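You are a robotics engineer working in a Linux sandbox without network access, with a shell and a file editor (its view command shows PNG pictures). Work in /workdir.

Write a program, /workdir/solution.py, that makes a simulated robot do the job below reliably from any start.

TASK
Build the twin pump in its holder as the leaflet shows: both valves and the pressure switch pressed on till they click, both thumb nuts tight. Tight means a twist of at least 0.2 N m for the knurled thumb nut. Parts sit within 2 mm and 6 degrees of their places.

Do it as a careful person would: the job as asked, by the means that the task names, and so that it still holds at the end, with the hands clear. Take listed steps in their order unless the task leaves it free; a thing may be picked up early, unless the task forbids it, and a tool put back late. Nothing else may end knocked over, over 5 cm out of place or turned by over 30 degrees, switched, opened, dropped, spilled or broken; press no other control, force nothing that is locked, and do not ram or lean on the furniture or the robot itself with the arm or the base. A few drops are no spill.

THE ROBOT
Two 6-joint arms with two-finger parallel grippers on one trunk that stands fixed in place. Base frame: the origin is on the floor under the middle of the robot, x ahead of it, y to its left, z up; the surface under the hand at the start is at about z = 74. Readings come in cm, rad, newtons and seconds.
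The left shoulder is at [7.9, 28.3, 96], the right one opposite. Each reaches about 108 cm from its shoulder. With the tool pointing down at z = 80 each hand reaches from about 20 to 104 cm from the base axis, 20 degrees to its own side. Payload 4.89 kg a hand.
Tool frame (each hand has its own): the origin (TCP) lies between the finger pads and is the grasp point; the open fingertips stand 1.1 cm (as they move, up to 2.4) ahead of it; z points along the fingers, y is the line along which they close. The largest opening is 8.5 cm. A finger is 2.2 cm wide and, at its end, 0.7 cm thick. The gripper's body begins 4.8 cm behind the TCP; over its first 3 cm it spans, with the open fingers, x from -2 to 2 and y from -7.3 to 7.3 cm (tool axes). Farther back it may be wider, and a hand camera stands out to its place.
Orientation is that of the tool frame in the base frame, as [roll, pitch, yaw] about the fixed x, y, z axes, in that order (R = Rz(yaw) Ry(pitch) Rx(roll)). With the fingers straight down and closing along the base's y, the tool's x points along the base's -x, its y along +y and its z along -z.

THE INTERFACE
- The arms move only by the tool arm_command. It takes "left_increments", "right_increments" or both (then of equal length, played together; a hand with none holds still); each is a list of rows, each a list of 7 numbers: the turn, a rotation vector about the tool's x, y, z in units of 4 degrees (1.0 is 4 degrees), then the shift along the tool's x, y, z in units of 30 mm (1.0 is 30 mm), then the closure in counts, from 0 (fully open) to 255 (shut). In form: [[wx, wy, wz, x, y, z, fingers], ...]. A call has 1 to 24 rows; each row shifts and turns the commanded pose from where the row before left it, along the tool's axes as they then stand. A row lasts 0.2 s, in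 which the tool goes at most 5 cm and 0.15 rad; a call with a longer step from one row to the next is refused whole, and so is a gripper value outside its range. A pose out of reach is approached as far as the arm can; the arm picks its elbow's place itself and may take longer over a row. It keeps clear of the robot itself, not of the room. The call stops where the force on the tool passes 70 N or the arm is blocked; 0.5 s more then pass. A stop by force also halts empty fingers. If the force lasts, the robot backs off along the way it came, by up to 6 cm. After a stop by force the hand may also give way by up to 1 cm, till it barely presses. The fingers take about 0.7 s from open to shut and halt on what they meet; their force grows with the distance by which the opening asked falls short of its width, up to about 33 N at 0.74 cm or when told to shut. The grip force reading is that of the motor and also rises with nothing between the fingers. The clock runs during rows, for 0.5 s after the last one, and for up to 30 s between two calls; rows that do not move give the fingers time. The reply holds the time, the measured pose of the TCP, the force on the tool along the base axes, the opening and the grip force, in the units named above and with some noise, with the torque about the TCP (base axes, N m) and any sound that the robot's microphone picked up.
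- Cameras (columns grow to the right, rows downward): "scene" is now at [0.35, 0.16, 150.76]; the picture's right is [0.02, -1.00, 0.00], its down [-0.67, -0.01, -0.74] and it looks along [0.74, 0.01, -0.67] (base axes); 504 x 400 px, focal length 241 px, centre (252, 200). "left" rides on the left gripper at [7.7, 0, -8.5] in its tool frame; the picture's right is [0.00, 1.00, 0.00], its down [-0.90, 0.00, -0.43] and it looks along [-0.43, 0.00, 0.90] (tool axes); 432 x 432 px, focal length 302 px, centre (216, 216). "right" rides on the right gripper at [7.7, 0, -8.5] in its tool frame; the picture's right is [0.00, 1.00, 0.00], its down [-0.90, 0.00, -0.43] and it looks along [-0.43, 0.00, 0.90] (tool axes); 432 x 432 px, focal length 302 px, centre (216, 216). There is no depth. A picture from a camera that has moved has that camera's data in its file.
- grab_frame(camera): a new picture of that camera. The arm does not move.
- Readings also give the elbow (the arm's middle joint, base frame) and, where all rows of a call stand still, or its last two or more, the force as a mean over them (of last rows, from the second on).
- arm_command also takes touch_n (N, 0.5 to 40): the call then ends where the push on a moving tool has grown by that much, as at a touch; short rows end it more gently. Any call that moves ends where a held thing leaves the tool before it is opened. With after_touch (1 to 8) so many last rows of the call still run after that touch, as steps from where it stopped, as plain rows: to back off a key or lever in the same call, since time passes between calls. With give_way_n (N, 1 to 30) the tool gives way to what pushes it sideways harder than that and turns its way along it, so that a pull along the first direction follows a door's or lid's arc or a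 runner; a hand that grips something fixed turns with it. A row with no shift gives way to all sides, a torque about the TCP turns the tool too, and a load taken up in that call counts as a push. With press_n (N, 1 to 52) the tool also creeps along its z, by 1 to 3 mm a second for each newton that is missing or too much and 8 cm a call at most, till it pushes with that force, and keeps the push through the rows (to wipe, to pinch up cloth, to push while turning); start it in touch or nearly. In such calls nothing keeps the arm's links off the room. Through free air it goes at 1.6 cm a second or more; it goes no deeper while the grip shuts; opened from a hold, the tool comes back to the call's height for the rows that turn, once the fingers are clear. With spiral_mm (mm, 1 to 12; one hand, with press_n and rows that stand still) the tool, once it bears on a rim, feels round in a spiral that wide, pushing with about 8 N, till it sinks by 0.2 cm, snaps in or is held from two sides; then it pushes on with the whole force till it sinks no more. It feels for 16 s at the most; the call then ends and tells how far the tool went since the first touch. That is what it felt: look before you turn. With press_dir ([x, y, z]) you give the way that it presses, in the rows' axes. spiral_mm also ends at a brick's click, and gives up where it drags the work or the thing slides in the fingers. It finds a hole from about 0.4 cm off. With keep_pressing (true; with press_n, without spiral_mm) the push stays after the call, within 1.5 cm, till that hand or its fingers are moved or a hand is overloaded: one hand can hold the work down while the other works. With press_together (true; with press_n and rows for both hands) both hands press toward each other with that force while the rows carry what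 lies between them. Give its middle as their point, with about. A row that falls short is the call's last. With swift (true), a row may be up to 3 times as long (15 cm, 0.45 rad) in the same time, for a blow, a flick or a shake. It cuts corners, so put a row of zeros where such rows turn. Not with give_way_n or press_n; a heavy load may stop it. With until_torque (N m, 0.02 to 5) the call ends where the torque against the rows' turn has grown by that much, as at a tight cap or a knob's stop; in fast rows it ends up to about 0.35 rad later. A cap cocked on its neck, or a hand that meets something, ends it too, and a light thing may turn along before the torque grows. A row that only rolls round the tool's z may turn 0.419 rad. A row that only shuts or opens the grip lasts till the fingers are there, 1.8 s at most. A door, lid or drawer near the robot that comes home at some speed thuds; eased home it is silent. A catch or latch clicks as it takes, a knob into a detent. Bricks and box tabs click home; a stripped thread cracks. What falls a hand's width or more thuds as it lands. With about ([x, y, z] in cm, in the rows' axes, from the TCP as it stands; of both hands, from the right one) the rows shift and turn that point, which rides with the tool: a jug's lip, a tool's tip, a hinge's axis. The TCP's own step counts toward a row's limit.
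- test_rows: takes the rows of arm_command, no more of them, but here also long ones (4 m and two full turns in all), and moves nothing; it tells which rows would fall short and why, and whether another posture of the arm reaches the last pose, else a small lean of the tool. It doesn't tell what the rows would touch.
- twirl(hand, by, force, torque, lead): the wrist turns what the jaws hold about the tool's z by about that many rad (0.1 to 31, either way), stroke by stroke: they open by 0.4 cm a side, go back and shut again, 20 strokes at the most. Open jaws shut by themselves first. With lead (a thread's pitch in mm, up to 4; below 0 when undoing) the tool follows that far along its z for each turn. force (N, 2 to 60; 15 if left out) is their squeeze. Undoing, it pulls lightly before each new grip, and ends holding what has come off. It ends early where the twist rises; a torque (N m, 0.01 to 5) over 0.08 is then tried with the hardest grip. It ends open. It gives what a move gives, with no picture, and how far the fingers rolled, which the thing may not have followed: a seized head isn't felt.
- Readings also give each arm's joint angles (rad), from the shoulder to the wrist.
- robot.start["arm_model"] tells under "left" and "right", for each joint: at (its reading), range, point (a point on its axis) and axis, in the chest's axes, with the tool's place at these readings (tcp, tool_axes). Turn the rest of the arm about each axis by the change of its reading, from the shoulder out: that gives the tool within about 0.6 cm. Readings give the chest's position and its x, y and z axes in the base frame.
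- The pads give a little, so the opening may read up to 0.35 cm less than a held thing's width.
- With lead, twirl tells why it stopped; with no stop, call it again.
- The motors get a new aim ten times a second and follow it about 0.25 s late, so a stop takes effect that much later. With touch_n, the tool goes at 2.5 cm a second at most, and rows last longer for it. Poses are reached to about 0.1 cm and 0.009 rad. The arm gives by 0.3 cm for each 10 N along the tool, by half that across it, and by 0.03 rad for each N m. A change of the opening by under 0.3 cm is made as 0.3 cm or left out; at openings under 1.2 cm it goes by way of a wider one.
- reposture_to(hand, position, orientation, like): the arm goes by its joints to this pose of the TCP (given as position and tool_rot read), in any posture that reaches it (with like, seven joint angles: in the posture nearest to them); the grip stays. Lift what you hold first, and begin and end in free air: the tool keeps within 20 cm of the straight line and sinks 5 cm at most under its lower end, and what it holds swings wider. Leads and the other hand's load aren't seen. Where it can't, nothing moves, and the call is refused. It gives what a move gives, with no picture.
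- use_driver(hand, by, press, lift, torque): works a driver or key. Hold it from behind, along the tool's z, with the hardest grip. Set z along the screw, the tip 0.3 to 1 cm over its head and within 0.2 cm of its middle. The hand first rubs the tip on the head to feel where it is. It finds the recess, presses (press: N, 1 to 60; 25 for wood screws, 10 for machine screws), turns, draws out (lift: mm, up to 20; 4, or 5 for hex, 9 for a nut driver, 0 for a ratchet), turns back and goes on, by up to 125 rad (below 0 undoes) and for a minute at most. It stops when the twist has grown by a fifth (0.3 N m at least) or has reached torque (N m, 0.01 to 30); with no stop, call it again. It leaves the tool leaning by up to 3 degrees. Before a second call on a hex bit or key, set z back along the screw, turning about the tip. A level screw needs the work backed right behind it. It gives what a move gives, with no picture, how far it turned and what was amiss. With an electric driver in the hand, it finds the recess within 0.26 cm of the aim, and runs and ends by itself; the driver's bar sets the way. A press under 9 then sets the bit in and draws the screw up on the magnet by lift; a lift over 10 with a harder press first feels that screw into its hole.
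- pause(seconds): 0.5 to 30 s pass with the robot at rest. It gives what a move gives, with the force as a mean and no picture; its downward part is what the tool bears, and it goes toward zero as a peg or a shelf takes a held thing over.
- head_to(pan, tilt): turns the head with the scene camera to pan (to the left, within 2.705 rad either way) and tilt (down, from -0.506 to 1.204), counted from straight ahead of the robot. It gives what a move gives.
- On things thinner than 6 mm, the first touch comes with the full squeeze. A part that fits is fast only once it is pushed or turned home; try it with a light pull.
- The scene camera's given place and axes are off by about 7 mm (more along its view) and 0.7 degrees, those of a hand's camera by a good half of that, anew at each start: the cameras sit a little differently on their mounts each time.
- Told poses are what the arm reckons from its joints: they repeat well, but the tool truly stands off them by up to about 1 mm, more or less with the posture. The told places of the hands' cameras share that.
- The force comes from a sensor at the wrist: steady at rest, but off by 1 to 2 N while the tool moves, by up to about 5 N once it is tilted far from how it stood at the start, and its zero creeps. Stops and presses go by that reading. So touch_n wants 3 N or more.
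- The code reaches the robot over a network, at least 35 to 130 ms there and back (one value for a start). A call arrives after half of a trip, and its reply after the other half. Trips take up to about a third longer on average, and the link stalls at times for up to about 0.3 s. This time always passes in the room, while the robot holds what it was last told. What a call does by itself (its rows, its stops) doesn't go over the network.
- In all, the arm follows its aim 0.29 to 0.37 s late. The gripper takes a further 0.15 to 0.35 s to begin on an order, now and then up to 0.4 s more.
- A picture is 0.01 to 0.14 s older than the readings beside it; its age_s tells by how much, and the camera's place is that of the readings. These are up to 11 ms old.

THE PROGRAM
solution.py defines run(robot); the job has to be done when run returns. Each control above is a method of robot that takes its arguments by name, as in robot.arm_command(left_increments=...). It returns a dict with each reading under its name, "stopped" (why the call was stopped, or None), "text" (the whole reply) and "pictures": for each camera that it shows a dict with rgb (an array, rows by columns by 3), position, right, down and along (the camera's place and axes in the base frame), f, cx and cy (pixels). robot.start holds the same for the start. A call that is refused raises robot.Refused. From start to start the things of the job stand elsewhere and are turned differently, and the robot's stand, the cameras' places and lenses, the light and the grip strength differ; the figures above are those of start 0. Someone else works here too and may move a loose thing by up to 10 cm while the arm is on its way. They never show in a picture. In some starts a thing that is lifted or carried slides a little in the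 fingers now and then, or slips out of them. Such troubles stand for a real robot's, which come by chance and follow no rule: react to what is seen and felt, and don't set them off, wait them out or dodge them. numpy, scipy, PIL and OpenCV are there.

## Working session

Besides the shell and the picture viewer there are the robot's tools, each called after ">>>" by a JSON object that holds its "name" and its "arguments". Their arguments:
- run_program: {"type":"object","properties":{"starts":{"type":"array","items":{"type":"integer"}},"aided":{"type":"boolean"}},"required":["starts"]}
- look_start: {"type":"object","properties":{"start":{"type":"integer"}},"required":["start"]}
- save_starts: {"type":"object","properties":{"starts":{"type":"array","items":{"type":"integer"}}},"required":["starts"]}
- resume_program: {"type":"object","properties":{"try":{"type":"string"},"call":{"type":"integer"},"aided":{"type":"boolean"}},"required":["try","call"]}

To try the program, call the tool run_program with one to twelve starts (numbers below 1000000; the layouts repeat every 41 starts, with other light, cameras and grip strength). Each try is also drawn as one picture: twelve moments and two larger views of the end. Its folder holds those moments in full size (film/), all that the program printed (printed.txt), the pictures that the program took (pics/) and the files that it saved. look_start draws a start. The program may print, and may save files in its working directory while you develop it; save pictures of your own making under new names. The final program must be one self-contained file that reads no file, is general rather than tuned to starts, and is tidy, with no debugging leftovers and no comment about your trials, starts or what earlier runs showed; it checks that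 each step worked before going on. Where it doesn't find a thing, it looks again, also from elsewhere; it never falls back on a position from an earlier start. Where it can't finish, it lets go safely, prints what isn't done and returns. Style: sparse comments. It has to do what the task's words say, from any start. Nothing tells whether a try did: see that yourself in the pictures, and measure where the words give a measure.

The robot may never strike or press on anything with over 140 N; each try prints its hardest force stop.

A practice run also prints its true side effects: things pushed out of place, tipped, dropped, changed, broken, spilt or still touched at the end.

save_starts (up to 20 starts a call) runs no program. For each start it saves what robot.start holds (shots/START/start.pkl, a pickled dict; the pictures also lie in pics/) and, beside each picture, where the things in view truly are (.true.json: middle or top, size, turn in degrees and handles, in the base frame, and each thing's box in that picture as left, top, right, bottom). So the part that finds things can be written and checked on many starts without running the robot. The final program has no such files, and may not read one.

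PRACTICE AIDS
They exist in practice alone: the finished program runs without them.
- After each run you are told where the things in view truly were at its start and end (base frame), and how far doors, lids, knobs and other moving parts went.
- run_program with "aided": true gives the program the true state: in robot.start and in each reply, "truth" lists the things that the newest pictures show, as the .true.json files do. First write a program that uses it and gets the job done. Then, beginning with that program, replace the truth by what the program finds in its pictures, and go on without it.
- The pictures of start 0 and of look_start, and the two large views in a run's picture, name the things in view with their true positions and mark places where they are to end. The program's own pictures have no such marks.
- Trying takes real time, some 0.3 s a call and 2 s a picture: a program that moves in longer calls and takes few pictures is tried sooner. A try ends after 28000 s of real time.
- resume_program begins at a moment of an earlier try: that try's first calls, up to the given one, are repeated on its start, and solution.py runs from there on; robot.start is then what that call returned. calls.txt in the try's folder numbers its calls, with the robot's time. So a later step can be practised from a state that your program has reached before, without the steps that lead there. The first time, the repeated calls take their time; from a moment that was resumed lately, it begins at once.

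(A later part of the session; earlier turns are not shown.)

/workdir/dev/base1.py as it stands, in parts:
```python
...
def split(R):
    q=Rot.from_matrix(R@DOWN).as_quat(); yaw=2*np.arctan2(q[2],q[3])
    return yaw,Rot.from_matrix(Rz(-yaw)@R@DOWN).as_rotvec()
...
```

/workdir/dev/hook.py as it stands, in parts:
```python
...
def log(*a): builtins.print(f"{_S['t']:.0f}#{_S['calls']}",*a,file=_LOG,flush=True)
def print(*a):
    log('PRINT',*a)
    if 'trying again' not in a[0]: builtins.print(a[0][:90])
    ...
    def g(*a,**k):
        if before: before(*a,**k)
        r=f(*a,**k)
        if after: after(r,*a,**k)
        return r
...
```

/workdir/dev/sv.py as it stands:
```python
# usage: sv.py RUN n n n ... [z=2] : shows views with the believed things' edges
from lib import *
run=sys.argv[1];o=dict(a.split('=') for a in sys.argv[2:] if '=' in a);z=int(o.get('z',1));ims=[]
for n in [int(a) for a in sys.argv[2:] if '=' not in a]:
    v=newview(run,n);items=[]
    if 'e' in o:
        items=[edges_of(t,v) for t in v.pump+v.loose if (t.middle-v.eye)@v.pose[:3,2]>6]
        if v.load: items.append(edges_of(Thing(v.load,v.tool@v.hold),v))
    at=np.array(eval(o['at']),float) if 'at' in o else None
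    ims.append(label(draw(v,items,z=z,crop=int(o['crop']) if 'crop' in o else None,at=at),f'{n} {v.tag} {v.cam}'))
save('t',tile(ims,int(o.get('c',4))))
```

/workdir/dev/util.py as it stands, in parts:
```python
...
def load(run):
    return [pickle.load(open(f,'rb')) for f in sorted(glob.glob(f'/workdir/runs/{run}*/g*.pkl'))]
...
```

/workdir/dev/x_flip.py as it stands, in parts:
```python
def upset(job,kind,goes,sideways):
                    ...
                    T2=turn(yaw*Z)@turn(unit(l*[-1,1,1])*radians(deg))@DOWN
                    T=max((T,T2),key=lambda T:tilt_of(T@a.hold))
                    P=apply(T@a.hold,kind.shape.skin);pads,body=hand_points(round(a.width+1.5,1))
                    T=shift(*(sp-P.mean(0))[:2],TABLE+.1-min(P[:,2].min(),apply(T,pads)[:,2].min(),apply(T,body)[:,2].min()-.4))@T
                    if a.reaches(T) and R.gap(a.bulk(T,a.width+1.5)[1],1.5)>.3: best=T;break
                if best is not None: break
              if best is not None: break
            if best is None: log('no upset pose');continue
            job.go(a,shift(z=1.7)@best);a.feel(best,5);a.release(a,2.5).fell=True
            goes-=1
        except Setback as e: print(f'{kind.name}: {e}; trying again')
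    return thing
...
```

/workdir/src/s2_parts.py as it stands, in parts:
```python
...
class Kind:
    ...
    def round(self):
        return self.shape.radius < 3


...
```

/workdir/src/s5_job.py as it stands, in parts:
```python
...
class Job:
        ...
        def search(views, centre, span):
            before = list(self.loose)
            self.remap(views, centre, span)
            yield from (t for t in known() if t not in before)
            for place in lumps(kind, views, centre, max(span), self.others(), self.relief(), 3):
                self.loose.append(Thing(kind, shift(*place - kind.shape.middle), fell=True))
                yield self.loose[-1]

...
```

>>> {"name": "run_program", "arguments": {"starts": [5,13,4,10,11,21], "aided": true}}

```text
start 5: the program ran to its end; ended at 175 s after 89 calls; force stops 0; side effects: tp hub0 is still touched; picture: runs/024_start5/film.png
truly, at the start (base frame, cm): twin motor unit middle [77.0, 37.6, 80.9], turned -42.0 degrees; brass drive hub middle [68.4, 5.1, 74.8], turned -152.0 degrees; hub bearing middle [64.3, 26.7, 74.4], turned 155.0 degrees; wobble plate middle [93.0, 27.0, 74.8], turned -9.0 degrees; twin pump diaphragm middle [62.2, -3.7, 74.6], turned -170.0 degrees; valve plate middle [56.1, -12.8, 74.7], turned 31.0 degrees; brass drive hub middle [86.8, 4.9, 74.8], turned 52.0 degrees; hub bearing middle [92.9, 7.6, 74.4], turned -170.0 degrees; wobble plate middle [55.7, 7.8, 74.8], turned 170.0 degrees; twin pump diaphragm middle [79.3, -0.1, 74.6], turned -132.0 degrees; valve plate middle [88.5, -1.1, 74.7], turned -89.0 degrees; drive housing middle [62.7, -29.1, 75.8], turned -138.0 degrees; head gasket middle [93.0, -25.2, 75.9], turned -90.0 degrees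; twin pump head middle [77.7, -28.3, 75.6], turned -103.0 degrees; knurled thumb nut middle [58.1, 14.8, 74.7], turned -78.0 degrees; umbrella valve middle [88.0, -28.2, 75.3], turned -90.0 degrees
truly, at the end (base frame, cm): brass drive hub middle [63.7, 5.8, 76.8], turned 114.0 degrees; wobble plate middle [93.0, 27.0, 74.8], turned -9.0 degrees; twin pump diaphragm middle [62.2, -3.7, 74.6], turned -170.0 degrees; valve plate middle [56.1, -12.8, 74.7], turned 31.0 degrees; twin pump diaphragm middle [79.3, -0.1, 74.6], turned -132.0 degrees; valve plate middle [88.5, -1.1, 74.7], turned -89.0 degrees; drive housing middle [62.7, -29.1, 75.8], turned -138.0 degrees; head gasket middle [93.0, -25.2, 75.9], turned -90.0 degrees; twin pump head middle [77.7, -28.3, 75.6], turned -103.0 degrees; umbrella valve middle [90.7, -44.3, 74.8], turned -136.0 degrees; umbrella valve middle [88.0, -28.2, 75.3], turned -90.0 degrees; knurled thumb nut middle [68.6, 10.0, 74.7], turned 9.0 degrees; pressure switch middle [79.2, 7.8, 75.3], turned -106.0 degrees; seal board middle [91.0, -25.2, 74.9], turned -90.0 degrees
CRASH

start 13: the program ran to its end; ended at 189 s after 91 calls; force stops 0; side effects: tp hub1 is still touched; picture: runs/024_start13/film.png
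truly, at the start (base frame, cm): twin motor unit middle [97.9, 27.5, 80.9], turned -175.0 degrees; hub bearing middle [87.5, 1.2, 74.4], turned -143.0 degrees; wobble plate middle [79.5, 16.5, 74.8], turned -81.0 degrees; twin pump diaphragm middle [75.9, -4.0, 74.6], turned -95.0 degrees; valve plate middle [56.9, -6.0, 74.7], turned 78.0 degrees; brass drive hub middle [64.6, -17.9, 74.8], turned -139.0 degrees; hub bearing middle [65.1, 35.1, 74.4], turned 161.0 degrees; wobble plate middle [86.6, 16.5, 74.8], turned 137.0 degrees; twin pump diaphragm middle [63.0, 28.3, 74.6], turned -150.0 degrees; valve plate middle [57.8, 4.4, 74.7], turned -169.0 degrees; drive housing middle [52.5, -21.9, 75.8], turned 158.0 degrees; head gasket middle [89.4, -31.0, 75.9], turned -90.0 degrees; twin pump head middle [64.0, -39.3, 75.6], turned 106.0 degrees; umbrella valve middle [76.2, -15.4, 74.8], turned 58.0 degrees; knurled thumb nut middle [71.3, 17.6, 74.7], turned -144.0 degrees; umbrella valve middle [89.3, -18.2, 74.8], turned 7.0 degrees
truly, at the end (base frame, cm): twin motor unit middle [97.9, 27.5, 80.9], turned -175.0 degrees; brass drive hub middle [87.4, -6.2, 74.8], turned 97.0 degrees; wobble plate middle [79.5, 16.5, 74.8], turned -81.0 degrees; twin pump diaphragm middle [75.9, -4.0, 74.6], turned -95.0 degrees; valve plate middle [56.9, -6.0, 74.7], turned 78.0 degrees; brass drive hub middle [64.2, -18.0, 77.1], turned 60.0 degrees; hub bearing middle [65.1, 35.1, 74.4], turned 161.0 degrees; wobble plate middle [86.6, 16.5, 74.8], turned 137.0 degrees; twin pump diaphragm middle [63.0, 28.3, 74.6], turned -150.0 degrees; valve plate middle [57.8, 4.4, 74.7], turned -169.0 degrees; drive housing middle [52.5, -21.9, 75.8], turned 158.0 degrees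; twin pump head middle [64.0, -39.3, 75.6], turned 106.0 degrees; umbrella valve middle [76.2, -15.4, 74.8], turned 58.0 degrees; knurled thumb nut middle [71.3, 17.6, 74.7], turned -144.0 degrees; knurled thumb nut middle [63.9, 7.6, 74.7], turned -69.0 degrees; pressure switch middle [92.2, 10.4, 75.3], turned -172.0 degrees
CRASH

start 4: the program ran to its end; ended at 241 s after 111 calls; force stops 0; side effects: tp bearing0 is still touched; picture: runs/024_start4/film.png
truly, at the start (base frame, cm): twin motor unit middle [92.1, 24.0, 80.9], turned -87.0 degrees; brass drive hub middle [92.0, 40.2, 74.8], turned 117.0 degrees; hub bearing middle [75.6, -2.1, 74.4], turned 141.0 degrees; wobble plate middle [74.1, 37.3, 74.8], turned 113.0 degrees; twin pump diaphragm middle [70.8, 21.7, 74.6], turned -20.0 degrees; valve plate middle [87.0, 5.1, 74.7], turned -140.0 degrees; brass drive hub middle [82.2, 24.1, 74.8], turned 180.0 degrees; hub bearing middle [48.2, 6.6, 74.4], turned 76.0 degrees; wobble plate middle [61.3, 33.5, 74.8], turned -170.0 degrees; twin pump diaphragm middle [83.1, 35.3, 74.6], turned 67.0 degrees; valve plate middle [56.6, -4.8, 74.7], turned -178.0 degrees; drive housing middle [62.5, -23.2, 75.8], turned -140.0 degrees; head gasket middle [91.4, -23.2, 75.9], turned -90.0 degrees; twin pump head middle [76.0, -18.5, 75.6], turned -88.0 degrees; umbrella valve middle [64.7, -11.3, 74.8], turned -78.0 degrees; knurled thumb nut middle [54.1, 5.3, 74.7], turned -75.0 degrees
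truly, at the end (base frame, cm): hub bearing middle [82.0, -6.1, 76.7], turned 7.0 degrees; twin pump diaphragm middle [70.8, 21.7, 74.6], turned -20.0 degrees; valve plate middle [87.0, 5.1, 74.7], turned -140.0 degrees; wobble plate middle [61.3, 33.5, 74.8], turned -170.0 degrees; valve plate middle [56.6, -4.8, 74.7], turned -178.0 degrees; drive housing middle [62.5, -23.2, 75.8], turned -140.0 degrees; head gasket middle [91.4, -23.2, 75.9], turned -90.0 degrees; twin pump head middle [76.0, -18.5, 75.6], turned -88.0 degrees; umbrella valve middle [77.0, -30.1, 74.8], turned -97.0 degrees; pressure switch middle [61.5, 6.2, 75.3], turned 59.0 degrees; seal board middle [89.4, -23.2, 74.9], turned -90.0 degrees; leaflet middle [108.5, 12.5, 87.3], turned -96.0 degrees
CRASH

start 10: the program ran to its end; ended at 178 s after 90 calls; force stops 0; side effects: tp bearing0 is still touched; picture: runs/024_start10/film.png
truly, at the start (base frame, cm): twin motor unit middle [83.5, 28.0, 80.9], turned 127.0 degrees; hub bearing middle [84.3, 3.0, 74.4], turned 112.0 degrees; wobble plate middle [76.0, -0.5, 74.8], turned -162.0 degrees; twin pump diaphragm middle [57.8, 5.6, 74.6], turned -82.0 degrees; valve plate middle [64.7, 12.4, 74.7], turned 92.0 degrees; brass drive hub middle [62.1, -1.6, 74.8], turned 31.0 degrees; hub bearing middle [72.7, 19.1, 74.4], turned -170.0 degrees; wobble plate middle [80.8, 14.2, 74.8], turned 54.0 degrees; twin pump diaphragm middle [47.5, 13.9, 74.6], turned 141.0 degrees; valve plate middle [62.2, -10.4, 74.7], turned -87.0 degrees; drive housing middle [55.6, -22.0, 75.8], turned -23.0 degrees; head gasket middle [88.1, -36.4, 75.9], turned -82.0 degrees; twin pump head middle [72.7, -46.0, 75.6], turned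 99.0 degrees; knurled thumb nut middle [69.4, -24.8, 74.7], turned -122.0 degrees; umbrella valve middle [72.3, -32.0, 74.8], turned 74.0 degrees; knurled thumb nut middle [96.2, -40.5, 74.7], turned 155.0 degrees
truly, at the end (base frame, cm): twin motor unit middle [83.5, 28.0, 80.9], turned 127.0 degrees; hub bearing middle [82.0, 3.0, 76.7], turned -154.0 degrees; wobble plate middle [76.0, -0.5, 74.8], turned -162.0 degrees; twin pump diaphragm middle [57.8, 5.6, 74.6], turned -82.0 degrees; valve plate middle [64.7, 12.4, 74.7], turned 92.0 degrees; wobble plate middle [80.8, 14.2, 74.8], turned 54.0 degrees; twin pump diaphragm middle [47.5, 13.9, 74.6], turned 141.0 degrees; valve plate middle [62.2, -10.4, 74.7], turned -87.0 degrees; drive housing middle [55.6, -22.0, 75.8], turned -23.0 degrees; head gasket middle [88.1, -36.4, 75.9], turned -82.0 degrees; twin pump head middle [72.7, -46.0, 75.6], turned 99.0 degrees; umbrella valve middle [72.3, -32.0, 74.8], turned 74.0 degrees; knurled thumb nut middle [96.2, -40.5, 74.7], turned 155.0 degrees; leaflet middle [108.9, -7.4, 87.3], turned -92.0 degrees; seal board middle [86.1, -36.7, 74.9], turned -82.0 degrees
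CRASH

start 11: the program ran to its end; ended at 268 s after 139 calls; force stops 0; side effects: tp wobble1 is still touched; picture: runs/024_start11/film.png
truly, at the start (base frame, cm): twin motor unit middle [94.0, 40.8, 80.9], turned 134.0 degrees; brass drive hub middle [67.5, 34.1, 74.8], turned -137.0 degrees; hub bearing middle [56.0, 29.1, 74.4], turned -153.0 degrees; wobble plate middle [50.6, 39.8, 74.8], turned 125.0 degrees; twin pump diaphragm middle [48.7, 6.8, 74.6], turned -133.0 degrees; valve plate middle [57.3, -12.2, 74.7], turned -3.0 degrees; brass drive hub middle [69.7, 39.0, 74.8], turned -139.0 degrees; hub bearing middle [85.0, 28.3, 74.4], turned 11.0 degrees; wobble plate middle [91.7, 9.9, 74.8], turned 96.0 degrees; twin pump diaphragm middle [91.9, 24.2, 74.6], turned -75.0 degrees; valve plate middle [83.6, 13.1, 74.7], turned -131.0 degrees; drive housing middle [62.5, -28.8, 75.8], turned 76.0 degrees; head gasket middle [90.2, -12.6, 75.9], turned -85.0 degrees; twin pump head middle [73.7, -20.2, 75.6], turned -94.0 degrees; umbrella valve middle [77.2, -8.8, 74.8], turned 166.0 degrees; knurled thumb nut middle [74.5, 0.1, 74.7], turned -31.0 degrees
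truly, at the end (base frame, cm): twin motor unit middle [94.0, 40.8, 80.9], turned 134.0 degrees; twin pump diaphragm middle [48.7, 6.8, 74.6], turned -133.0 degrees; valve plate middle [57.3, -12.2, 74.7], turned -3.0 degrees; wobble plate middle [82.1, 6.2, 77.3], turned 135.0 degrees; valve plate middle [83.6, 13.1, 74.7], turned -131.0 degrees; drive housing middle [62.5, -28.8, 75.8], turned 76.0 degrees; head gasket middle [90.2, -12.6, 75.9], turned -85.0 degrees; twin pump head middle [73.7, -20.2, 75.6], turned -94.0 degrees; umbrella valve middle [71.9, -33.4, 74.8], turned 41.0 degrees; pressure switch middle [60.9, 4.8, 75.3], turned 48.0 degrees; seal board middle [88.2, -12.8, 74.9], turned -85.0 degrees; leaflet middle [107.0, 6.7, 87.3], turned -93.0 degrees
CRASH

start 21: the program ran to its end; ended at 257 s after 139 calls; force stops 0; side effects: tp wobble0 is still touched; picture: runs/024_start21/film.png
truly, at the start (base frame, cm): twin motor unit middle [91.0, 30.1, 80.9], turned -93.0 degrees; brass drive hub middle [72.8, -6.5, 74.8], turned 153.0 degrees; hub bearing middle [93.1, 17.1, 74.4], turned 29.0 degrees; wobble plate middle [69.4, 16.0, 74.8], turned 128.0 degrees; twin pump diaphragm middle [77.2, 43.9, 74.6], turned 52.0 degrees; valve plate middle [63.1, 7.4, 74.7], turned -12.0 degrees; hub bearing middle [72.3, 30.1, 74.4], turned -8.0 degrees; wobble plate middle [87.7, 8.7, 74.8], turned 20.0 degrees; twin pump diaphragm middle [60.3, 46.0, 74.6], turned -168.0 degrees; valve plate middle [76.4, 5.7, 74.7], turned -18.0 degrees; drive housing middle [56.2, -11.4, 75.8], turned 149.0 degrees; head gasket middle [94.6, -20.1, 75.9], turned -86.0 degrees; twin pump head middle [73.0, -22.2, 75.6], turned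 -92.0 degrees; umbrella valve middle [82.5, 7.5, 74.8], turned -75.0 degrees; knurled thumb nut middle [67.4, 36.2, 74.7], turned -34.0 degrees; umbrella valve middle [69.2, -36.0, 74.8], turned -64.0 degrees
truly, at the end (base frame, cm): twin motor unit middle [91.0, 30.1, 80.9], turned -93.0 degrees; brass drive hub middle [72.8, -6.5, 74.8], turned 153.0 degrees; wobble plate middle [70.1, 18.1, 77.2], turned 139.0 degrees; valve plate middle [63.1, 7.4, 74.7], turned -12.0 degrees; wobble plate middle [87.7, 8.7, 74.8], turned 20.0 degrees; valve plate middle [76.4, 5.7, 74.7], turned -18.0 degrees; drive housing middle [56.2, -11.4, 75.8], turned 149.0 degrees; head gasket middle [94.6, -20.1, 75.9], turned -86.0 degrees; twin pump head middle [73.0, -22.2, 75.6], turned -92.0 degrees; umbrella valve middle [82.5, 7.5, 74.8], turned -75.0 degrees; umbrella valve middle [69.2, -36.0, 74.8], turned -64.0 degrees; pressure switch middle [85.2, 1.1, 75.3], turned -70.0 degrees; leaflet middle [108.4, 17.0, 87.3], turned -89.0 degrees
CRASH
```

```bash
cd /workdir && tail -4 runs/024_start5/log.txt | cut -c1-200; sed -i 's/a.release(a,2.5)/job.release(a,2.5)/' dev/x_flip.py; grep -h MAP runs/024_*/log.txt runs/023_*/log.txt | cut -c1-200; dev/lg 024_start4 150 | sed -n 3,14p; dev/mk dev/x_flip.py
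```

```text
                                               ^^^^^^^^^
AttributeError: 'Arm' object has no attribute 'release'

175#89 END cpu 21
133#76 MAP 20 motor unit [83. 28.] 0.49 MISSING []
228#125 MAP 20 motor unit [94. 41.] 0.49 MISSING []
133#76 MAP 20 motor unit [98. 28.] 0.47 MISSING []
222#125 MAP 20 drive hub [84. 45.] 0.53; bearing [93. 17.] 0.51; motor unit [91. 30.] 0.40 MISSING []
136#76 MAP 20 motor unit [92. 24.] 0.48 MISSING []
130#76 MAP 20 motor unit [77. 38.] 0.48 MISSING []
227#125 MAP 20 motor unit [84. 28.] 0.47; drive hub [93. -1.] 0.52 MISSING []
277#176 MAP 20 motor unit [78. 32.] 0.41 MISSING []
136#76 MAP 20 motor unit [91. 21.] 0.44; umbrella valve [ 49. -24.] 0.48 MISSING []
133#76 MAP 20 motor unit [85. 26.] 0.49 MISSING []
134#76 MAP 20 motor unit [95. 35.] 0.45; umbrella valve [74.  9.] 0.43 MISSING []
218#125 MAP 20 motor unit [93. 18.] 0.47; drive hub [86.  9.] 0.53; umbrella valve [ 75. -19.] 0.46; diaphragm [103.  21.] 0.49 MISSING []
135#76 MAP 20 motor unit [85. 30.] 0.43 MISSING []
136#76 MAP 20 motor unit [92. 24.] 0.49; drive hub [82. 24.] 0.54; drive hub [92. 40.] 0.47 MISSING []
135#76 MAP 20  MISSING []
136#76 MAP 20 motor unit [92. 24.] 0.48 MISSING []
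136#76 GROUP 1
136#76 == upset bearing
158#80 seen [36, 37] bearing [75.57 -2.17 74.] y-10.8 t0.0 s0.86 TRUE [75.6, -2.1] 74.0 y141 t0
158#80 grasp bearing right c58.0 [76.39 -3.38 76.38] y-55.8 l[0. 54.] open4.2 CROOKED
171#83 PRINT bearing: it is not where it was; trying again
179#87 seen [39, 40] bearing None TRUE [81.1, -7.8] 74.0 y140 t0
191#93 found 41 43 bearing [81. -8.] 0.77
206#100 seen [44, 45, 46] bearing fell [81.12 -7.86 74.] y21.2 t0.0 s0.79 TRUE [81.1, -7.8] 74.0 y140 t0
206#100 grasp bearing left c57.0 [81.34 -6.42 76.38] y81.2 l[-0. 54.] open4.2 CROOKED
228#107 held 48 [-1.06 0. 2.55] up[46.4 0.] y-18.7 w 2.41
241#111 Traceback (most recent call last):
```

>>> {"name": "run_program", "arguments": {"starts": [5,13,4,10,11,21], "aided": true}}

```text
start 5: the program ran to its end; ended at 505 s after 240 calls; force stops 0; side effects: none; picture: runs/025_start5/film.png
truly, at the start (base frame, cm): twin motor unit middle [77.0, 37.6, 80.9], turned -42.0 degrees; brass drive hub middle [68.4, 5.1, 74.8], turned -152.0 degrees; hub bearing middle [64.3, 26.7, 74.4], turned 155.0 degrees; wobble plate middle [93.0, 27.0, 74.8], turned -9.0 degrees; twin pump diaphragm middle [62.2, -3.7, 74.6], turned -170.0 degrees; valve plate middle [56.1, -12.8, 74.7], turned 31.0 degrees; brass drive hub middle [86.8, 4.9, 74.8], turned 52.0 degrees; hub bearing middle [92.9, 7.6, 74.4], turned -170.0 degrees; wobble plate middle [55.7, 7.8, 74.8], turned 170.0 degrees; twin pump diaphragm middle [79.3, -0.1, 74.6], turned -132.0 degrees; valve plate middle [88.5, -1.1, 74.7], turned -89.0 degrees; drive housing middle [62.7, -29.1, 75.8], turned -138.0 degrees; head gasket middle [93.0, -25.2, 75.9], turned -90.0 degrees; twin pump head middle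 [77.7, -28.3, 75.6], turned -103.0 degrees; knurled thumb nut middle [58.1, 14.8, 74.7], turned -78.0 degrees; umbrella valve middle [88.0, -28.2, 75.3], turned -90.0 degrees
truly, at the end (base frame, cm): twin motor unit middle [77.0, 37.6, 80.9], turned -42.0 degrees; brass drive hub middle [61.6, 5.9, 74.8], turned 118.0 degrees; wobble plate middle [93.0, 27.0, 74.8], turned -9.0 degrees; twin pump diaphragm middle [56.9, -3.9, 74.6], turned 148.0 degrees; valve plate middle [56.1, -12.8, 74.7], turned 31.0 degrees; wobble plate middle [53.0, 1.2, 74.8], turned 163.0 degrees; twin pump diaphragm middle [79.3, -0.1, 74.6], turned -132.0 degrees; valve plate middle [88.5, -1.1, 74.7], turned -89.0 degrees; drive housing middle [61.0, -30.1, 75.8], turned -150.0 degrees; head gasket middle [93.0, -25.2, 75.9], turned -90.0 degrees; twin pump head middle [77.7, -28.3, 75.6], turned -103.0 degrees; umbrella valve middle [90.7, -44.3, 74.8], turned -136.0 degrees; knurled thumb nut middle [58.1, 14.8, 74.7], turned -78.0 degrees; umbrella valve middle [88.0, -28.2, 75.3], turned -90.0 degrees; pressure switch middle [79.2, 7.8, 75.3], turned -106.0 degrees

start 13: the program ran to its end; ended at 535 s after 242 calls; force stops 0; side effects: none; picture: runs/025_start13/film.png
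truly, at the start (base frame, cm): twin motor unit middle [97.9, 27.5, 80.9], turned -175.0 degrees; hub bearing middle [87.5, 1.2, 74.4], turned -143.0 degrees; wobble plate middle [79.5, 16.5, 74.8], turned -81.0 degrees; twin pump diaphragm middle [75.9, -4.0, 74.6], turned -95.0 degrees; valve plate middle [56.9, -6.0, 74.7], turned 78.0 degrees; brass drive hub middle [64.6, -17.9, 74.8], turned -139.0 degrees; hub bearing middle [65.1, 35.1, 74.4], turned 161.0 degrees; wobble plate middle [86.6, 16.5, 74.8], turned 137.0 degrees; twin pump diaphragm middle [63.0, 28.3, 74.6], turned -150.0 degrees; valve plate middle [57.8, 4.4, 74.7], turned -169.0 degrees; drive housing middle [52.5, -21.9, 75.8], turned 158.0 degrees; head gasket middle [89.4, -31.0, 75.9], turned -90.0 degrees; twin pump head middle [64.0, -39.3, 75.6], turned 106.0 degrees; umbrella valve middle [76.2, -15.4, 74.8], turned 58.0 degrees; knurled thumb nut middle [71.3, 17.6, 74.7], turned -144.0 degrees; umbrella valve middle [89.3, -18.2, 74.8], turned 7.0 degrees
truly, at the end (base frame, cm): twin motor unit middle [97.9, 27.5, 80.9], turned -175.0 degrees; brass drive hub middle [87.4, -6.2, 74.8], turned 97.0 degrees; hub bearing middle [87.5, 1.2, 74.4], turned -143.0 degrees; wobble plate middle [79.5, 16.5, 74.8], turned -81.0 degrees; twin pump diaphragm middle [72.0, -21.9, 74.6], turned 118.0 degrees; valve plate middle [56.9, -6.0, 74.7], turned 78.0 degrees; hub bearing middle [65.1, 35.1, 74.4], turned 161.0 degrees; wobble plate middle [86.6, 16.5, 74.8], turned 137.0 degrees; twin pump diaphragm middle [63.0, 28.3, 74.6], turned -150.0 degrees; valve plate middle [57.8, 4.4, 74.7], turned -169.0 degrees; drive housing middle [52.0, -23.9, 75.8], turned 150.0 degrees; head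 gasket middle [89.4, -31.0, 75.9], turned -90.0 degrees; twin pump head middle [64.0, -39.3, 75.6], turned 106.0 degrees; umbrella valve middle [76.2, -15.4, 74.8], turned 58.0 degrees; knurled thumb nut middle [71.3, 17.6, 74.7], turned -144.0 degrees; umbrella valve middle [89.3, -18.2, 74.8], turned 7.0 degrees

start 4: the program ran to its end; ended at 1022 s after 488 calls; force stops 0; side effects: none; picture: runs/025_start4/film.png
truly, at the start (base frame, cm): twin motor unit middle [92.1, 24.0, 80.9], turned -87.0 degrees; brass drive hub middle [92.0, 40.2, 74.8], turned 117.0 degrees; hub bearing middle [75.6, -2.1, 74.4], turned 141.0 degrees; wobble plate middle [74.1, 37.3, 74.8], turned 113.0 degrees; twin pump diaphragm middle [70.8, 21.7, 74.6], turned -20.0 degrees; valve plate middle [87.0, 5.1, 74.7], turned -140.0 degrees; brass drive hub middle [82.2, 24.1, 74.8], turned 180.0 degrees; hub bearing middle [48.2, 6.6, 74.4], turned 76.0 degrees; wobble plate middle [61.3, 33.5, 74.8], turned -170.0 degrees; twin pump diaphragm middle [83.1, 35.3, 74.6], turned 67.0 degrees; valve plate middle [56.6, -4.8, 74.7], turned -178.0 degrees; drive housing middle [62.5, -23.2, 75.8], turned -140.0 degrees; head gasket middle [91.4, -23.2, 75.9], turned -90.0 degrees; twin pump head middle [76.0, -18.5, 75.6], turned -88.0 degrees; umbrella valve middle [64.7, -11.3, 74.8], turned -78.0 degrees; knurled thumb nut middle [54.1, 5.3, 74.7], turned -75.0 degrees
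truly, at the end (base frame, cm): twin motor unit middle [50.8, 52.1, 76.7], turned -18.0 degrees; brass drive hub middle [92.0, 40.2, 74.8], turned 117.0 degrees; wobble plate middle [74.1, 37.3, 74.8], turned 113.0 degrees; twin pump diaphragm middle [70.8, 21.7, 74.6], turned -20.0 degrees; valve plate middle [87.0, 5.1, 74.7], turned -140.0 degrees; wobble plate middle [61.3, 33.5, 74.8], turned -170.0 degrees; twin pump diaphragm middle [83.1, 35.3, 74.6], turned 67.0 degrees; valve plate middle [55.9, -10.0, 74.7], turned 68.0 degrees; drive housing middle [62.5, -23.2, 75.8], turned -140.0 degrees; head gasket middle [91.4, -23.2, 75.9], turned -90.0 degrees; twin pump head middle [76.0, -18.5, 75.6], turned -88.0 degrees; umbrella valve middle [77.0, -30.1, 74.8], turned -97.0 degrees; pressure switch middle [61.5, 6.2, 75.3], turned 59.0 degrees
no motor unit was found

start 10: the program ran to its end; ended at 850 s after 384 calls; force stops 0; side effects: none; picture: runs/025_start10/film.png
truly, at the start (base frame, cm): twin motor unit middle [83.5, 28.0, 80.9], turned 127.0 degrees; hub bearing middle [84.3, 3.0, 74.4], turned 112.0 degrees; wobble plate middle [76.0, -0.5, 74.8], turned -162.0 degrees; twin pump diaphragm middle [57.8, 5.6, 74.6], turned -82.0 degrees; valve plate middle [64.7, 12.4, 74.7], turned 92.0 degrees; brass drive hub middle [62.1, -1.6, 74.8], turned 31.0 degrees; hub bearing middle [72.7, 19.1, 74.4], turned -170.0 degrees; wobble plate middle [80.8, 14.2, 74.8], turned 54.0 degrees; twin pump diaphragm middle [47.5, 13.9, 74.6], turned 141.0 degrees; valve plate middle [62.2, -10.4, 74.7], turned -87.0 degrees; drive housing middle [55.6, -22.0, 75.8], turned -23.0 degrees; head gasket middle [88.1, -36.4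, 75.9], turned -82.0 degrees; twin pump head middle [72.7, -46.0, 75.6], turned 99.0 degrees; knurled thumb nut middle [69.4, -24.8, 74.7], turned -122.0 degrees; umbrella valve middle [72.3, -32.0, 74.8], turned 74.0 degrees; knurled thumb nut middle [96.2, -40.5, 74.7], turned 155.0 degrees
truly, at the end (base frame, cm): twin motor unit middle [91.4, 31.7, 76.7], turned 106.0 degrees; wobble plate middle [76.0, -0.5, 74.8], turned -162.0 degrees; twin pump diaphragm middle [57.8, 5.6, 74.6], turned -82.0 degrees; valve plate middle [64.7, 12.4, 74.7], turned 92.0 degrees; wobble plate middle [80.8, 14.2, 74.8], turned 54.0 degrees; twin pump diaphragm middle [47.5, 13.9, 74.6], turned 141.0 degrees; valve plate middle [58.0, -12.1, 74.7], turned 160.0 degrees; drive housing middle [55.6, -22.0, 75.8], turned -23.0 degrees; head gasket middle [88.1, -36.4, 75.9], turned -82.0 degrees; twin pump head middle [72.7, -46.0, 75.6], turned 99.0 degrees; umbrella valve middle [76.1, -35.9, 74.8], turned 91.0 degrees; knurled thumb nut middle [96.2, -40.5, 74.7], turned 155.0 degrees

start 11: the program ran to its end; ended at 935 s after 441 calls; force stops 0; side effects: none; picture: runs/025_start11/film.png
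truly, at the start (base frame, cm): twin motor unit middle [94.0, 40.8, 80.9], turned 134.0 degrees; brass drive hub middle [67.5, 34.1, 74.8], turned -137.0 degrees; hub bearing middle [56.0, 29.1, 74.4], turned -153.0 degrees; wobble plate middle [50.6, 39.8, 74.8], turned 125.0 degrees; twin pump diaphragm middle [48.7, 6.8, 74.6], turned -133.0 degrees; valve plate middle [57.3, -12.2, 74.7], turned -3.0 degrees; brass drive hub middle [69.7, 39.0, 74.8], turned -139.0 degrees; hub bearing middle [85.0, 28.3, 74.4], turned 11.0 degrees; wobble plate middle [91.7, 9.9, 74.8], turned 96.0 degrees; twin pump diaphragm middle [91.9, 24.2, 74.6], turned -75.0 degrees; valve plate middle [83.6, 13.1, 74.7], turned -131.0 degrees; drive housing middle [62.5, -28.8, 75.8], turned 76.0 degrees; head gasket middle [90.2, -12.6, 75.9], turned -85.0 degrees; twin pump head middle [73.7, -20.2, 75.6], turned -94.0 degrees; umbrella valve middle [77.2, -8.8, 74.8], turned 166.0 degrees; knurled thumb nut middle [74.5, 0.1, 74.7], turned -31.0 degrees
truly, at the end (base frame, cm):

start 21: the program ran to its end; ended at 957 s after 458 calls; force stops 0; side effects: none; picture: runs/025_start21/film.png
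truly, at the start (base frame, cm): twin motor unit middle [91.0, 30.1, 80.9], turned -93.0 degrees; brass drive hub middle [72.8, -6.5, 74.8], turned 153.0 degrees; hub bearing middle [93.1, 17.1, 74.4], turned 29.0 degrees; wobble plate middle [69.4, 16.0, 74.8], turned 128.0 degrees; twin pump diaphragm middle [77.2, 43.9, 74.6], turned 52.0 degrees; valve plate middle [63.1, 7.4, 74.7], turned -12.0 degrees; hub bearing middle [72.3, 30.1, 74.4], turned -8.0 degrees; wobble plate middle [87.7, 8.7, 74.8], turned 20.0 degrees; twin pump diaphragm middle [60.3, 46.0, 74.6], turned -168.0 degrees; valve plate middle [76.4, 5.7, 74.7], turned -18.0 degrees; drive housing middle [56.2, -11.4, 75.8], turned 149.0 degrees; head gasket middle [94.6, -20.1, 75.9], turned -86.0 degrees; twin pump head middle [73.0, -22.2, 75.6], turned -92.0 degrees; umbrella valve middle [82.5, 7.5, 74.8], turned -75.0 degrees; knurled thumb nut middle [67.4, 36.2, 74.7], turned -34.0 degrees; umbrella valve middle [69.2, -36.0, 74.8], turned -64.0 degrees
truly, at the end (base frame, cm): twin motor unit middle [91.0, 30.1, 80.9], turned -93.0 degrees; brass drive hub middle [72.8, -6.5, 74.8], turned 153.0 degrees; wobble plate middle [60.7, 19.1, 74.7], turned -157.0 degrees; twin pump diaphragm middle [77.2, 43.9, 74.6], turned 52.0 degrees; valve plate middle [63.1, 7.4, 74.7], turned -12.0 degrees; wobble plate middle [87.7, 8.7, 74.8], turned 20.0 degrees; twin pump diaphragm middle [60.3, 46.0, 74.6], turned -168.0 degrees; valve plate middle [76.4, 5.7, 74.7], turned -18.0 degrees; drive housing middle [56.2, -11.4, 75.8], turned 149.0 degrees; head gasket middle [94.6, -20.1, 75.9], turned -86.0 degrees; twin pump head middle [60.6, -27.0, 75.6], turned -162.0 degrees; umbrella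 valve middle [80.0, -8.1, 74.8], turned -161.0 degrees; umbrella valve middle [69.2, -36.0, 74.8], turned -64.0 degrees; knurled thumb nut middle [80.3, 25.9, 74.7], turned 93.0 degrees; pressure switch middle [77.8, -2.0, 75.3], turned 45.0 degrees
```

```bash
cd /workdir; cat > dev/rec <<'EOF'
#!/usr/bin/env python3
import sys,glob,re
for d in sorted(glob.glob(f'/workdir/runs/{sys.argv[1]}*')):
    print('\n##',d[-11:],end='')
    for l in open(d+'/log.txt'):
        w=l.split()
        if '==' in l: print('\n'+' '.join(w[3:])+':' if 'upset' in l else ' ||',end='')
        elif ' seen ' in l:
            m=re.search(r' t([\d.]+) s([\d.]+)',l);t=re.search(r'TRUE.* t(\d+)',l)
            print(f" {re.search(r'[0-9]+',w[2])[0]}:"+(f't{float(m[1]):.0f}' if m else 'None')+(f'({t[1]})' if t else ''),end='')
        elif ' grasp ' in l: m=re.search(r' l\[(.*?)\]',l);print(' g['+','.join(str(round(float(x))) for x in m[1].split())+']' if m else ' NOGRASP',end='')
        elif 'set down' in l: print(' d['+','.join(str(round(float(x))) for x in re.search(r' l\[(.*?)\]',l)[1].split())+']',end='')
        elif 'PRINT' in l: print(' <'+l.split(': ')[-1].split(';')[0].strip()+'>',end='')
        elif 'RECOVERED' in l: print(' NOT' if 'NOT' in l else ' OK',end='')
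        elif 'Error' in l: print(l,end='')
EOF
chmod +x dev/rec; dev/rec 025
```

```text
## 025_start10
bearing: 36:t0(0) g[0,54] 40:t0(0) || OK
umbrella valve: 43:t0(0) g[0,54] <it is not where it was> 46:None(22) 51:t21(20) g[14,54] 56:t111(112) g[5,45] 61:t111(112) || g[-2,-45] d[0,22] 66:t26(26) g[-1,26] d[0,0] 71:t0(0) OK
valve plate: 73:t0(0) g[0,54] 77:t178(180) || g[0,-46] d[0,55] 82:t178(180) g[1,53] d[0,-42] 87:t89(90) g[-6,-35] d[0,54] 92:t0(0) OK
motor unit: 94:t0(0) g[18,0] 98:t82(83) || g[0,-22] <it is not where it was> 102:t82(83) g[0,22] d[0,-42] 106:t84(83) g[0,-24] <it is not where it was> 110:t82(83) g[0,22] d[0,-42] 114:t84(83) g[1,-18] <the fingers met something> 118:t82(83) g[0,22] d[0,-42] 122:t84(83) g[1,-18] d[0,55] 127:t84(83) g[-1,24] <the fingers met something> NOT
## 025_start11
wobble plate: 60:t0(0) g[0,54] 64:t179(180) || g[0,-47] d[0,55] 69:t179 g[-1,54] d[0,-42] 74:t179(180) g[-1,-47] d[0,55] 79:t180(180) g[0,-42] d[0,55] 84:t179(180) g[-2,54] d[0,-42] 89:t179(180) g[1,-42] d[0,55] 94:t178(180) g[1,-46] d[0,55] 99:t179(180) g[0,-41] NOT
pressure switch: d[-1,54] 104:t0(0) g[0,54] 108:t89(90) g[20,42] 113:t179(180) || g[0,54] d[0,-42] 118:t90(90) g[20,46] d[0,-42] 123:t0 OK
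umbrella valve: 125:t0(0) g[0,54] 129:t111(112) || g[-7,-45] d[0,22] 134:t26(26) g[-2,-26] d[0,0] 139:t0(0) OK
pump head: 141:t0(0) g[0,54] 145:t180(180) || g[0,-48] d[0,55] 150:t0(0) OK
## 025_start13
drive hub: 36:t0(0) g[0,54] 40:t120(122) g[8,47] 45:t0(0) || OK
thumb nut: 48:t0(0) g[0,54] 52:t0(0) g[0,54] 57:t0(0) || OK
diaphragm: 60:t0(0) g[0,54] 64:t0(0) g[0,54] 69:t178(180) || g[0,-46] d[0,55] 74:t0(0) OK
drive housing: 77:t0(0) g[0,0] <it is not where it was> 80:t0(0) g[0,0] 84:t0(0) || OK
## 025_start21
wobble plate: 60:t0(0) g[0,54] 64:t180(180) || g[0,-42] d[0,55] 69:t180(180) g[0,-42] d[0,54] 74:t180(180) g[0,-42] d[0,56] 79:t179(180) g[1,-42] d[0,55] 84:t179(180) g[1,-42] d[0,55] 89:t180 g[0,-42] d[0,55] 94:t179(180) g[1,-42] d[0,55] 99:t179(180) g[1,-42] NOT
pressure switch: d[0,55] 104:t0(0) g[0,54] 108:t179(180) || g[0,-47] d[0,55] 113:t91(90) g[-8,55] d[0,-36] 118:t178(180) g[-2,55] d[0,-42] 122:t91(90) g[-4,-37] d[0,54] 127:t0(0) OK
umbrella valve: 129:t0(0) g[0,54] 133:t26(26) || g[6,-25] d[0,0] 138:t0(0) OK
pump head: 140:t0(0) g[0,54] 144:t172(171) || g[-4,47] d[0,-42] 149:t180(180) g[0,-48] d[0,55] 154:t0(0) OK
## /025_start4
bearing: 36:t0(0) g[0,54] 40:t90(90) || g[1,-36] d[0,38] 45:t0(180) OK
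umbrella valve: 48:t0(0) g[0,54] 52:t112(113) g[5,32] 57:t111(112) || g[-7,-45] d[0,22] 62:t24(26) g[0,24] d[0,0] 67:t0(0) OK
valve plate: 69:t0(0) g[0,54] 73:t179(180) || g[-1,-41] d[0,55] 78:t91(90) g[6,55] d[0,-36] 83:t0(0) OK
motor unit: 85:t0(0) g[18,0] 89:t83(83) || g[0,-23] <the fingers met something> 93:t84(83) g[-1,24] d[0,-42] 97:None(83) 103:None(83) 106:None(83) 109:None(83) 160:None(83) 163:None(83) <1015#487 PRINT no motor unit was found>
## /025_start5
drive hub: 36:t0(0) g[0,54] 40:t92(90) g[0,52] 45:t120(122) || g[3,54] d[0,-30] 50:t0(0) OK
thumb nut: 53:t0(0) g[0,54] 57:t0(0) g[0,54] 62:t0(0) || OK
diaphragm: 65:t0(0) g[0,54] 69:t178(180) || g[1,-46] <it is not where it was> 73:t177(180) g[3,56] d[0,-42] 77:t0(0) OK
drive housing: 80:t0(0) g[0,0] 84:t0(0) || OK
```

```bash
cd /workdir && dev/lg 025_start10 190 | sed -n '/recover motor/,$p' | head -24; cd dev; python3 sv.py 025_start10 98 101 104 105 106 125 126 127 e=1
```

```text
597#286 == recover motor unit
597#286 grasp motor unit left c13.0 [78.57 26.84 77.75] y-120.1 l[0.1 -22.2] open5.3 CROOKED
612#289 PRINT motor unit: it is not where it was; trying again
619#293 seen [102, 103] motor unit [79.67 23.06 75.84] y150.0 t82.2 s0.50 TRUE [83.2, 29.2] 73.3 y150 t83
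619#293 grasp motor unit left c15.4 [78.59 26.81 77.66] y60.0 l[-0.4 22.2] open5.3 CROOKED
634#298 held 105 [1.79 -2.8 2.63] up[-49.6 -0.] y0.0 w 3.8
646#304 set down [80.27 29.93 80.01] y50.4 l[-0.1 -42.2]
661#311 seen [106, 107, 108] motor unit fell [84.85 30.99 75.77] y141.5 t83.5 s0.43 TRUE [89.2, 36.5] 73.3 y141 t83
661#311 grasp motor unit left c13.3 [88.75 31.4 77.52] y-128.4 l[-0.2 -23.5] open5.3 CROOKED
674#313 PRINT motor unit: it is not where it was; trying again
681#317 seen [110, 111] motor unit [84.84 30.95 75.86] y141.5 t82.5 s0.45 TRUE [89.2, 36.5] 73.3 y141 t83
681#317 grasp motor unit left c15.6 [88.72 31.33 77.67] y51.6 l[0.1 22.5] open5.3 CROOKED
695#322 held 113 [1.79 2.8 2.76] up[-49.6 -0.] y0.0 w 3.8
706#327 set down [83.17 26.29 80.09] y29.9 l[-0.3 -42.]
721#334 seen [114, 115, 116] motor unit fell [84.98 30.6 75.85] y119.1 t83.9 s0.43 TRUE [91.2, 34.1] 73.3 y119 t83
721#334 grasp motor unit left c14.6 [88.93 29.62 77.66] y-151.0 l[0.7 -17.9] open5.3 CROOKED
736#337 TOUCH [0.05 -0.02 0.69] [0.8 0.6 -0.2] [-0.25, 0.15, 0.04] the force on the tool changed by as much as was asked; the commanded pose now lies on the row's line, as far along as the t
738#339 PRINT motor unit: the fingers met something; trying again
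745#344 seen [118, 119] motor unit [85. 30.57 75.74] y119.4 t82.2 s0.52 TRUE [91.1, 34.1] 73.3 y119 t83
745#344 grasp motor unit left c15.5 [85.98 34.35 77.55] y29.3 l[-0.4 22.2] open5.3 CROOKED
759#349 held 121 [1.83 -2.8 2.62] up[-49.6 -0.] y0.0 w 3.8
770#354 set down [80.49 31.17 79.86] y30.1 l[-0.2 -42.1]
785#361 seen [122, 123, 124] motor unit fell [84.93 30.46 75.9] y121.6 t83.8 s0.46 TRUE [91.0, 34.3] 73.3 y122 t83
785#361 grasp motor unit left c14.6 [88.91 29.65 77.71] y-148.5 l[0.7 -17.8] open5.3 CROOKED
```

View /workdir/pics/t.png

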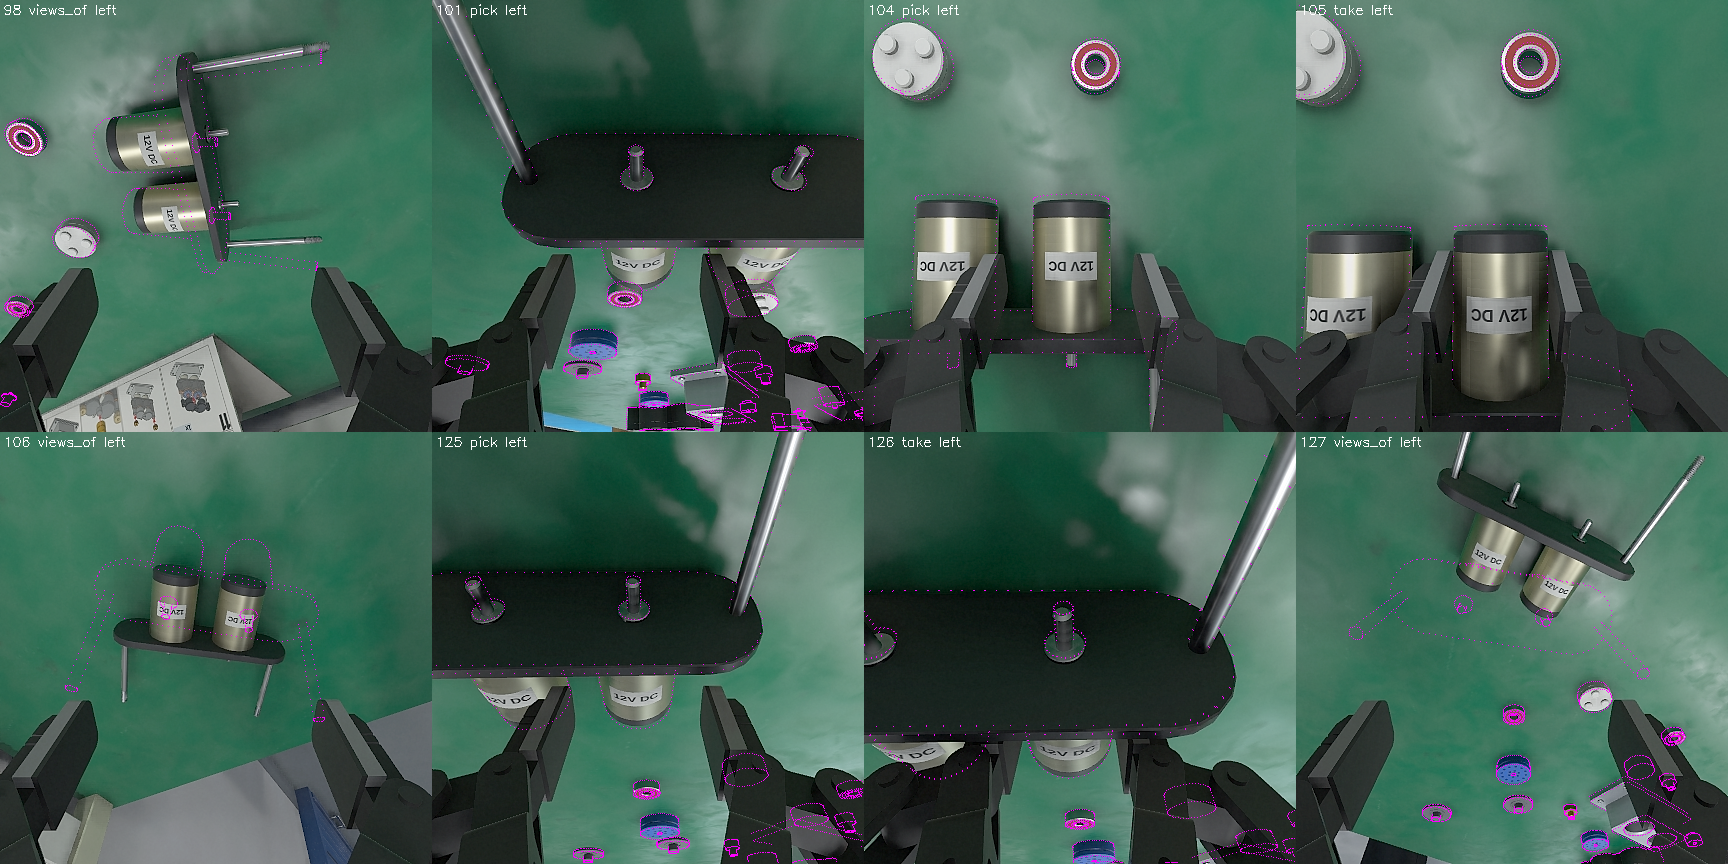

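```bash
cd /workdir/dev && cat > d.py <<'EOF'
import pickle,glob
for run in ('022_start5','022_start7'):
    last=None
    for f in sorted(glob.glob(f'/workdir/runs/{run}/v*.pkl')):
        for t in pickle.load(open(f,'rb'))['truth'] or []:
            if 'housing' in t['name']:
                k=(t['centre'],t['tilt'])
                if k!=last: print(run,f[-8:],k)
                last=k
EOF
python3 d.py
```

```text
022_start5 v000.pkl ([62.7, -29.1, 75.8], 0)
022_start7 v000.pkl ([56.6, -16.1, 75.8], 0)
```

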